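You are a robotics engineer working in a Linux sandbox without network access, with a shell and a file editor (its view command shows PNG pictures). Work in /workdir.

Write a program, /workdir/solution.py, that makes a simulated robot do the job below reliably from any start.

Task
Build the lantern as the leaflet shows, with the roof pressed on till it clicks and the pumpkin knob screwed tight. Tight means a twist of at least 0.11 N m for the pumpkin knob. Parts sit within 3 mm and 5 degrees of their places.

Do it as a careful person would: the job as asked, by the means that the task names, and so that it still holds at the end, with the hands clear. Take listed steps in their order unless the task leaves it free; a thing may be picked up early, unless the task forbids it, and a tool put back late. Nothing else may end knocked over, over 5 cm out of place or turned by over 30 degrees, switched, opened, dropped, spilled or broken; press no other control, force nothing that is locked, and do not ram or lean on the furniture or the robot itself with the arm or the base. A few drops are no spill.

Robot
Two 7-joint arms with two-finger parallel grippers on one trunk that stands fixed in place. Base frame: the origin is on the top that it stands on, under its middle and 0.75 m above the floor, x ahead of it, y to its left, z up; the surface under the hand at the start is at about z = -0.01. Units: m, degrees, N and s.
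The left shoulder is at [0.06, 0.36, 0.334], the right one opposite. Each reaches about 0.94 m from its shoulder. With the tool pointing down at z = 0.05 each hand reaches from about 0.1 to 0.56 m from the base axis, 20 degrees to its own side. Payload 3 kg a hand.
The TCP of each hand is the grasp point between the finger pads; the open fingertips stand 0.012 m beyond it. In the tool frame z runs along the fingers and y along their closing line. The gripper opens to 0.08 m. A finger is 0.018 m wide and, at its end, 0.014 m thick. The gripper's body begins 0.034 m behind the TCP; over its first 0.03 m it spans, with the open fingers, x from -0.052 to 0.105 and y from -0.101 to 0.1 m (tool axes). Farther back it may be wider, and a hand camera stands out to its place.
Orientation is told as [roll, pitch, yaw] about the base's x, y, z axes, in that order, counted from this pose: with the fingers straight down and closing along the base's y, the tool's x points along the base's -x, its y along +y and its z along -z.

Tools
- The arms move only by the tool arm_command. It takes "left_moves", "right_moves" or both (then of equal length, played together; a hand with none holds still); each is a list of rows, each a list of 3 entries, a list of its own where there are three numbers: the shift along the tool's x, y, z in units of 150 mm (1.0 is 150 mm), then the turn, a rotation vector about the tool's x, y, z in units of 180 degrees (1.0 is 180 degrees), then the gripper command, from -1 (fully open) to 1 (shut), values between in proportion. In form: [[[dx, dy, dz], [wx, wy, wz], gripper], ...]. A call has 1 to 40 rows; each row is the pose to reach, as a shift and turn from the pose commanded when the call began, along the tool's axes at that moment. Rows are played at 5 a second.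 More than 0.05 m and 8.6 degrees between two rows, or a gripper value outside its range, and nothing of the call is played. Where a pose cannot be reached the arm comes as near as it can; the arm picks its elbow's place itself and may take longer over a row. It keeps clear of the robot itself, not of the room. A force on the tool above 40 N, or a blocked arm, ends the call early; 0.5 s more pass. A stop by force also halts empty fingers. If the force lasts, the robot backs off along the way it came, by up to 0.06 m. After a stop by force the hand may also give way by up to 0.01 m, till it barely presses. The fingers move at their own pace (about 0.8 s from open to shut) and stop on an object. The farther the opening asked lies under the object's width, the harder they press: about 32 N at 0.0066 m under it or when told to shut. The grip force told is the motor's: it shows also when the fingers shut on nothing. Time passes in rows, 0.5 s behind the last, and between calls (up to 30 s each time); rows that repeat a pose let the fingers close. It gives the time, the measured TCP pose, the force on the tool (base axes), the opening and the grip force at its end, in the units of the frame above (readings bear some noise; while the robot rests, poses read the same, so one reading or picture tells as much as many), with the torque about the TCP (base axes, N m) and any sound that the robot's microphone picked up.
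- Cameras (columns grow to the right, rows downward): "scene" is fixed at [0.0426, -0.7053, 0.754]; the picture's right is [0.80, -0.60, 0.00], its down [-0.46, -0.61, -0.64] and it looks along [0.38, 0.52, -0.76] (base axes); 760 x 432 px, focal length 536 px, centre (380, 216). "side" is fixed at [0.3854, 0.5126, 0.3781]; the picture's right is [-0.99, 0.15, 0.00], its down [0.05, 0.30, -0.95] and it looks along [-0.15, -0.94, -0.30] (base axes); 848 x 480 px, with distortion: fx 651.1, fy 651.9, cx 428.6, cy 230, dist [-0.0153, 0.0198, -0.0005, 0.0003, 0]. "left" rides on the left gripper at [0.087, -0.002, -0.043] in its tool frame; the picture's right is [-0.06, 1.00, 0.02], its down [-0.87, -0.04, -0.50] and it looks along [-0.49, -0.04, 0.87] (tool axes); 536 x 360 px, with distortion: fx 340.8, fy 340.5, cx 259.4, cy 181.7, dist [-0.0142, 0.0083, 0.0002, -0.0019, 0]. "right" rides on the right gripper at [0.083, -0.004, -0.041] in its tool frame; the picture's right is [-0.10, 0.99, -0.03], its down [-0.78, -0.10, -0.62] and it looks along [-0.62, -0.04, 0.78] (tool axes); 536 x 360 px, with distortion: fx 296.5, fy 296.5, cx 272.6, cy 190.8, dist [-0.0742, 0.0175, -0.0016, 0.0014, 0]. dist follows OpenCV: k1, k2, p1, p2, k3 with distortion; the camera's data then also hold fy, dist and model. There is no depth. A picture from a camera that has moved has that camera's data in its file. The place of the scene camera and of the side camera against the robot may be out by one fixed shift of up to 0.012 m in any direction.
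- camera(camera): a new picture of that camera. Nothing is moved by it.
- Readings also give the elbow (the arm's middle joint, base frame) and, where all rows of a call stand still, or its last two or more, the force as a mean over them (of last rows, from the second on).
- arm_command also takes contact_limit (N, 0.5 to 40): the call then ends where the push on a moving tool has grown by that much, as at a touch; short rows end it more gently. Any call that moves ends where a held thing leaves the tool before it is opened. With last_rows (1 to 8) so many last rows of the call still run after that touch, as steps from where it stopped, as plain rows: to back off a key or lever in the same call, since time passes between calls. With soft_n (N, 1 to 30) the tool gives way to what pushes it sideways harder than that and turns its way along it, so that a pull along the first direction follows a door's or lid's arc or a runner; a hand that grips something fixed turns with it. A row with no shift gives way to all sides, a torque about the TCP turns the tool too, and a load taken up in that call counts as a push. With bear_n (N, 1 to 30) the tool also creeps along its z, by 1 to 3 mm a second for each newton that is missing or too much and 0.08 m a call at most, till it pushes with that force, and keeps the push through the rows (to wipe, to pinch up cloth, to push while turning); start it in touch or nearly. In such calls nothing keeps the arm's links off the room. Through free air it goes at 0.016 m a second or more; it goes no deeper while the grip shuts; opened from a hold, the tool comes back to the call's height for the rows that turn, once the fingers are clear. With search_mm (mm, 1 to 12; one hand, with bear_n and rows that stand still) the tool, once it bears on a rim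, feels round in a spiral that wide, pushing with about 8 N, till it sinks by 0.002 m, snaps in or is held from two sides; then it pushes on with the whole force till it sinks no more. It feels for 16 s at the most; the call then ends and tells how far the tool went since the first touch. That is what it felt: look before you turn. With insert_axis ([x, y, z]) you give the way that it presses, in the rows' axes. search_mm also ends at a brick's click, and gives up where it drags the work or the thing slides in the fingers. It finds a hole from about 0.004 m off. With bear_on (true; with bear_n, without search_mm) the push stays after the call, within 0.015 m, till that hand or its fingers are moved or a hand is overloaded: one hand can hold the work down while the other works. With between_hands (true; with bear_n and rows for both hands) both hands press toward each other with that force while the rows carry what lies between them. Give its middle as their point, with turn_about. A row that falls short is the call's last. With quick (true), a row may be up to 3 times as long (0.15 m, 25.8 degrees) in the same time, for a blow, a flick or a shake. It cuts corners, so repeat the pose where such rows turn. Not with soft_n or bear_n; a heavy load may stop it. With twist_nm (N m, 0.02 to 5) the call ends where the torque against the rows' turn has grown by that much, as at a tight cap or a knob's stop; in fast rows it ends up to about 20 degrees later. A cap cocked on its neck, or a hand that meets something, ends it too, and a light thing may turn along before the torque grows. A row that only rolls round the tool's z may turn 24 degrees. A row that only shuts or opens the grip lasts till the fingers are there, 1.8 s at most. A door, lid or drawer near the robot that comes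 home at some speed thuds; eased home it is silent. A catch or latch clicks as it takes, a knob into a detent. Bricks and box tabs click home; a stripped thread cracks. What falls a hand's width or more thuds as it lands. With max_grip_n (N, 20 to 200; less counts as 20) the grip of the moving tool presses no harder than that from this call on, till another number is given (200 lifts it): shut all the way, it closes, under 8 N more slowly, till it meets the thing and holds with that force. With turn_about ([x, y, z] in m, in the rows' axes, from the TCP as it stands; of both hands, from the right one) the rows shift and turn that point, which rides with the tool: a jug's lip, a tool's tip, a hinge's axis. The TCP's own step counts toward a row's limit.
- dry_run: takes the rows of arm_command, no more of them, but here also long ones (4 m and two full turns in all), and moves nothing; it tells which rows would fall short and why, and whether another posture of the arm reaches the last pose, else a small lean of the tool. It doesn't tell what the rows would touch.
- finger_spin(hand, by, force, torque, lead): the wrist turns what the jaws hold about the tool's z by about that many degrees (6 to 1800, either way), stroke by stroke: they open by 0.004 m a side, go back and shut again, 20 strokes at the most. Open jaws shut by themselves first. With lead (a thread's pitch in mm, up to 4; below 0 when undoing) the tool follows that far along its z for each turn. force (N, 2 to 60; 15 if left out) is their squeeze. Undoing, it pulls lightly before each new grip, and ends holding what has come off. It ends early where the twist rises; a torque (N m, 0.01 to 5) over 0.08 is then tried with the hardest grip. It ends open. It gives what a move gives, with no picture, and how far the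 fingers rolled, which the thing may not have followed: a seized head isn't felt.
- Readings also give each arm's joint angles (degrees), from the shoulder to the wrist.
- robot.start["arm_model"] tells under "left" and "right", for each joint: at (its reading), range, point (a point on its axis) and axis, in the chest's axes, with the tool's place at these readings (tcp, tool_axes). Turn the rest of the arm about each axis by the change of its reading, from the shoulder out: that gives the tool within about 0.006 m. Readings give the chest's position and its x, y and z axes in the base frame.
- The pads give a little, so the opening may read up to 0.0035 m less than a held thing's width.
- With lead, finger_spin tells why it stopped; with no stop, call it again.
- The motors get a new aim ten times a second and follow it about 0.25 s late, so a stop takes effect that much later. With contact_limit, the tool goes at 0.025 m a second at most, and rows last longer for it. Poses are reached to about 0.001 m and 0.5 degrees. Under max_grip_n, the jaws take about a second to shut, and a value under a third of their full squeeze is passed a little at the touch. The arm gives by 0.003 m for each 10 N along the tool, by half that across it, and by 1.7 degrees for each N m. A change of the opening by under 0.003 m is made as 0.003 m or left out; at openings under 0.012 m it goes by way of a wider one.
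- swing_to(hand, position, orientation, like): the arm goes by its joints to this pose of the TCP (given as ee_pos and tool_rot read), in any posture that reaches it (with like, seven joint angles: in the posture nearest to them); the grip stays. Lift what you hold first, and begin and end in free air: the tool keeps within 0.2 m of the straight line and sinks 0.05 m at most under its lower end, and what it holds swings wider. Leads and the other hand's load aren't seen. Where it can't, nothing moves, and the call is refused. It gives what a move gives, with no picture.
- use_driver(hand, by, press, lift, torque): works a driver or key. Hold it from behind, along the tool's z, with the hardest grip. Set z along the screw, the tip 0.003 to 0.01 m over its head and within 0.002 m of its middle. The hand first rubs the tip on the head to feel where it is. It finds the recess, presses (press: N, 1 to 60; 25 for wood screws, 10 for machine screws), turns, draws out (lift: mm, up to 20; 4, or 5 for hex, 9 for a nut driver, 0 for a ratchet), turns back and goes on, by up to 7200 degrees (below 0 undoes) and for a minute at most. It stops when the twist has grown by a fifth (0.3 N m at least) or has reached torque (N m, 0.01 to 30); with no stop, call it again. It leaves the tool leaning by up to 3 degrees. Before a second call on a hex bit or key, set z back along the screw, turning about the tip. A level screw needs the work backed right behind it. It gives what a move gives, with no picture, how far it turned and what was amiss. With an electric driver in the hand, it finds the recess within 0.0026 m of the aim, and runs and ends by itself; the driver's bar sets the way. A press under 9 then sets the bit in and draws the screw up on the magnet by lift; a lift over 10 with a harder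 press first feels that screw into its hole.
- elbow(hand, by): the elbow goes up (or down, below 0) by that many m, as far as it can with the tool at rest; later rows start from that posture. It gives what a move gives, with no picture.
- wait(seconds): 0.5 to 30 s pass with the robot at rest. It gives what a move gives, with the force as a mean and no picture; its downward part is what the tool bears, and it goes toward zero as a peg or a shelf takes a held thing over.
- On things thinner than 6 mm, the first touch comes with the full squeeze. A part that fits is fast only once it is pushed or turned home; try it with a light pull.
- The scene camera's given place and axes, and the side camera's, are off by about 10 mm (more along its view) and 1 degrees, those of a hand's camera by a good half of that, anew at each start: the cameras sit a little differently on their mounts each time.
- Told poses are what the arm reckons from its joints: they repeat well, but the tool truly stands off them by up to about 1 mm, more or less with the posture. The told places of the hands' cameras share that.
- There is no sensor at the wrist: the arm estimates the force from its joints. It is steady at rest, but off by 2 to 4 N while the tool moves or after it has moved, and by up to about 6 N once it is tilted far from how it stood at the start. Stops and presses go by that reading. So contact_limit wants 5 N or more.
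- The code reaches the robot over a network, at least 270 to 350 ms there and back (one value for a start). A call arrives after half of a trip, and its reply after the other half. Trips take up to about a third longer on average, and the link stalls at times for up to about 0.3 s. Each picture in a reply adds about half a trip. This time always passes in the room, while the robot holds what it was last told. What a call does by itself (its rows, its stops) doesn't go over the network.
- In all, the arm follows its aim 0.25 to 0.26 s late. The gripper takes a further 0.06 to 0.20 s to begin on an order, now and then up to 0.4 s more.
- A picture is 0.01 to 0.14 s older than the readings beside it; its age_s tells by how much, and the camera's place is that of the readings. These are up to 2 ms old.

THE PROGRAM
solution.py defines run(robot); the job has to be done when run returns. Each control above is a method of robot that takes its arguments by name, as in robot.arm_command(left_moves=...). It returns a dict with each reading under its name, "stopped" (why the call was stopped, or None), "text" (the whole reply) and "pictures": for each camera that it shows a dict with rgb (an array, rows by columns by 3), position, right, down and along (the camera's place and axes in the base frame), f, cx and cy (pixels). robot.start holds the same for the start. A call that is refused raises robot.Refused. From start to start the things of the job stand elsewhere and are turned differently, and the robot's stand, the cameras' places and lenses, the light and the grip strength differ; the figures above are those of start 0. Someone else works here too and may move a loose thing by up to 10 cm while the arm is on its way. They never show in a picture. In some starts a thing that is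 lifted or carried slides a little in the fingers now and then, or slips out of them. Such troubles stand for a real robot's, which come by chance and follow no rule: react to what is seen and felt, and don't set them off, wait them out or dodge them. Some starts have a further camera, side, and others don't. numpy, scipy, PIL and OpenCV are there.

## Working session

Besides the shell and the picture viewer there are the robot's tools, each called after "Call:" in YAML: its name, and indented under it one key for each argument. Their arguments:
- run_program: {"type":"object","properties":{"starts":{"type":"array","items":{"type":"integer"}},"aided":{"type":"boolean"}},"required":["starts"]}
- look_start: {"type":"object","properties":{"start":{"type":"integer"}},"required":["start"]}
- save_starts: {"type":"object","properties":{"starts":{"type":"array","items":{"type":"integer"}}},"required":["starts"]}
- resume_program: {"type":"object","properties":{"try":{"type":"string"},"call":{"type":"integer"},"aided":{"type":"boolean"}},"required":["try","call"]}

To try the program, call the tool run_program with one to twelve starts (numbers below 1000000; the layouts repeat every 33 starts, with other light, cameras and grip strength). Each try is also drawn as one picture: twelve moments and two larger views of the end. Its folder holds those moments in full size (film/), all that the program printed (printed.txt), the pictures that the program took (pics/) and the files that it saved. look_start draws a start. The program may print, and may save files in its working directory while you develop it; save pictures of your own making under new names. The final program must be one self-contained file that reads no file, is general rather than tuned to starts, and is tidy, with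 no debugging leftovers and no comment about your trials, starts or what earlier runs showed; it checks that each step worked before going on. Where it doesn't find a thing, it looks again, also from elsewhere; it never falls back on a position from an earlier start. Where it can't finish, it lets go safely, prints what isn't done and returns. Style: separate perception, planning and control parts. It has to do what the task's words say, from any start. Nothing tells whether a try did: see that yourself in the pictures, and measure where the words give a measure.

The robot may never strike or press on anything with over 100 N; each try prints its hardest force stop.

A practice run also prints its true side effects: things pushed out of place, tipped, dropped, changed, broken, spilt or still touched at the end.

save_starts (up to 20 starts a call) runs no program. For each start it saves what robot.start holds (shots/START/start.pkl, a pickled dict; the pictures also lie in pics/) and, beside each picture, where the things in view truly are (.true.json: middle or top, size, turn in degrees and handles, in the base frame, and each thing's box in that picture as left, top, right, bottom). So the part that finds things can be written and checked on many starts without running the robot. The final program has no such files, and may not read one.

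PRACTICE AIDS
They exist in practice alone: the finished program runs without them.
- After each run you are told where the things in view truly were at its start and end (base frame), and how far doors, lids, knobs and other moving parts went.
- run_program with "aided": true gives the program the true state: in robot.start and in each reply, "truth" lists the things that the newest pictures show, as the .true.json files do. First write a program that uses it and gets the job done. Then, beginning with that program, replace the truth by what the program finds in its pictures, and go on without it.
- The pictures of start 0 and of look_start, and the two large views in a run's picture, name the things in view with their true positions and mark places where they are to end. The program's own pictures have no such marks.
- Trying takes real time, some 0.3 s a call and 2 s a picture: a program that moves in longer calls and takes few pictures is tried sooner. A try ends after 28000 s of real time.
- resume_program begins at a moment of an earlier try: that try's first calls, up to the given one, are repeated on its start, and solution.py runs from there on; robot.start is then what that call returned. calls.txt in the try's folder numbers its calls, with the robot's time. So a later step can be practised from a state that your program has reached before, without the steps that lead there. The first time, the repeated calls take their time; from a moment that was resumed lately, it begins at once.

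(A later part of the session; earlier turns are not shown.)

```bash
cd /workdir && md5sum solution.py runs/063_start443/solution.py runs/062_start392/solution.py && python3 names.py; grep -n "^import\|^from" solution.py; grep -niE "open\(|pickle|imwrite|imread|np\.(load|save)|truth|DEBUG|TODO|aided|start [0-9]|trial|earlier run" solution.py; grep -n "print(" solution.py; sed -n 1,6p solution.py
```

```text
6dd7bc99a6a55bf14497cefe33c248f6  solution.py
6dd7bc99a6a55bf14497cefe33c248f6  runs/063_start443/solution.py
6dd7bc99a6a55bf14497cefe33c248f6  runs/062_start392/solution.py
unused: [] []
6:import itertools
7:from collections import defaultdict, namedtuple
8:from contextlib import suppress
10:import cv2
11:import numpy as np
12:from scipy import ndimage
13:from scipy.optimize import linear_sum_assignment
14:from scipy.spatial import ConvexHull, cKDTree
15:from scipy.spatial.transform import Rotation
881:    found = list(fallen_trials(prior, views, name)) if fallen else []
978:def fallen_trials(prior, views, name):
1212:        parents, guesses, trials, handicap = self.belief.parents, [(self.belief.copy(), self.CLOSE)], [], 0
1219:            trials.append((merit, prior, reaches, belief, tally, shown, sought))
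1224:        _, prior, reaches, self.belief, tally, shown, sought = max(trials, key=lambda trial: trial[0])
1240:        before, trials = self.belief.poses["frame"], []
1247:            trials.append((support(np.vstack(list(tally.values()))), belief))
1248:            if trials[-1][0] > 0.62:
1250:        self.belief = max(trials, key=lambda trial: trial[0])[1]
2587:                print("Setback:", setback)
2597:        print("Setback: the candle may have left its seat")
2625:        print("The work had to stop:", repr(error))
2628:    print("Not fitted: " + ", ".join(left_over) if left_over else "The lantern is built.")
"""Builds the toy lantern: candle, four panes, roof and pumpkin knob.

The file has four parts: geometry, perception, planning and control.
Lengths are in metres and angles in radians, except where the robot is spoken to.
"""
import itertools
```

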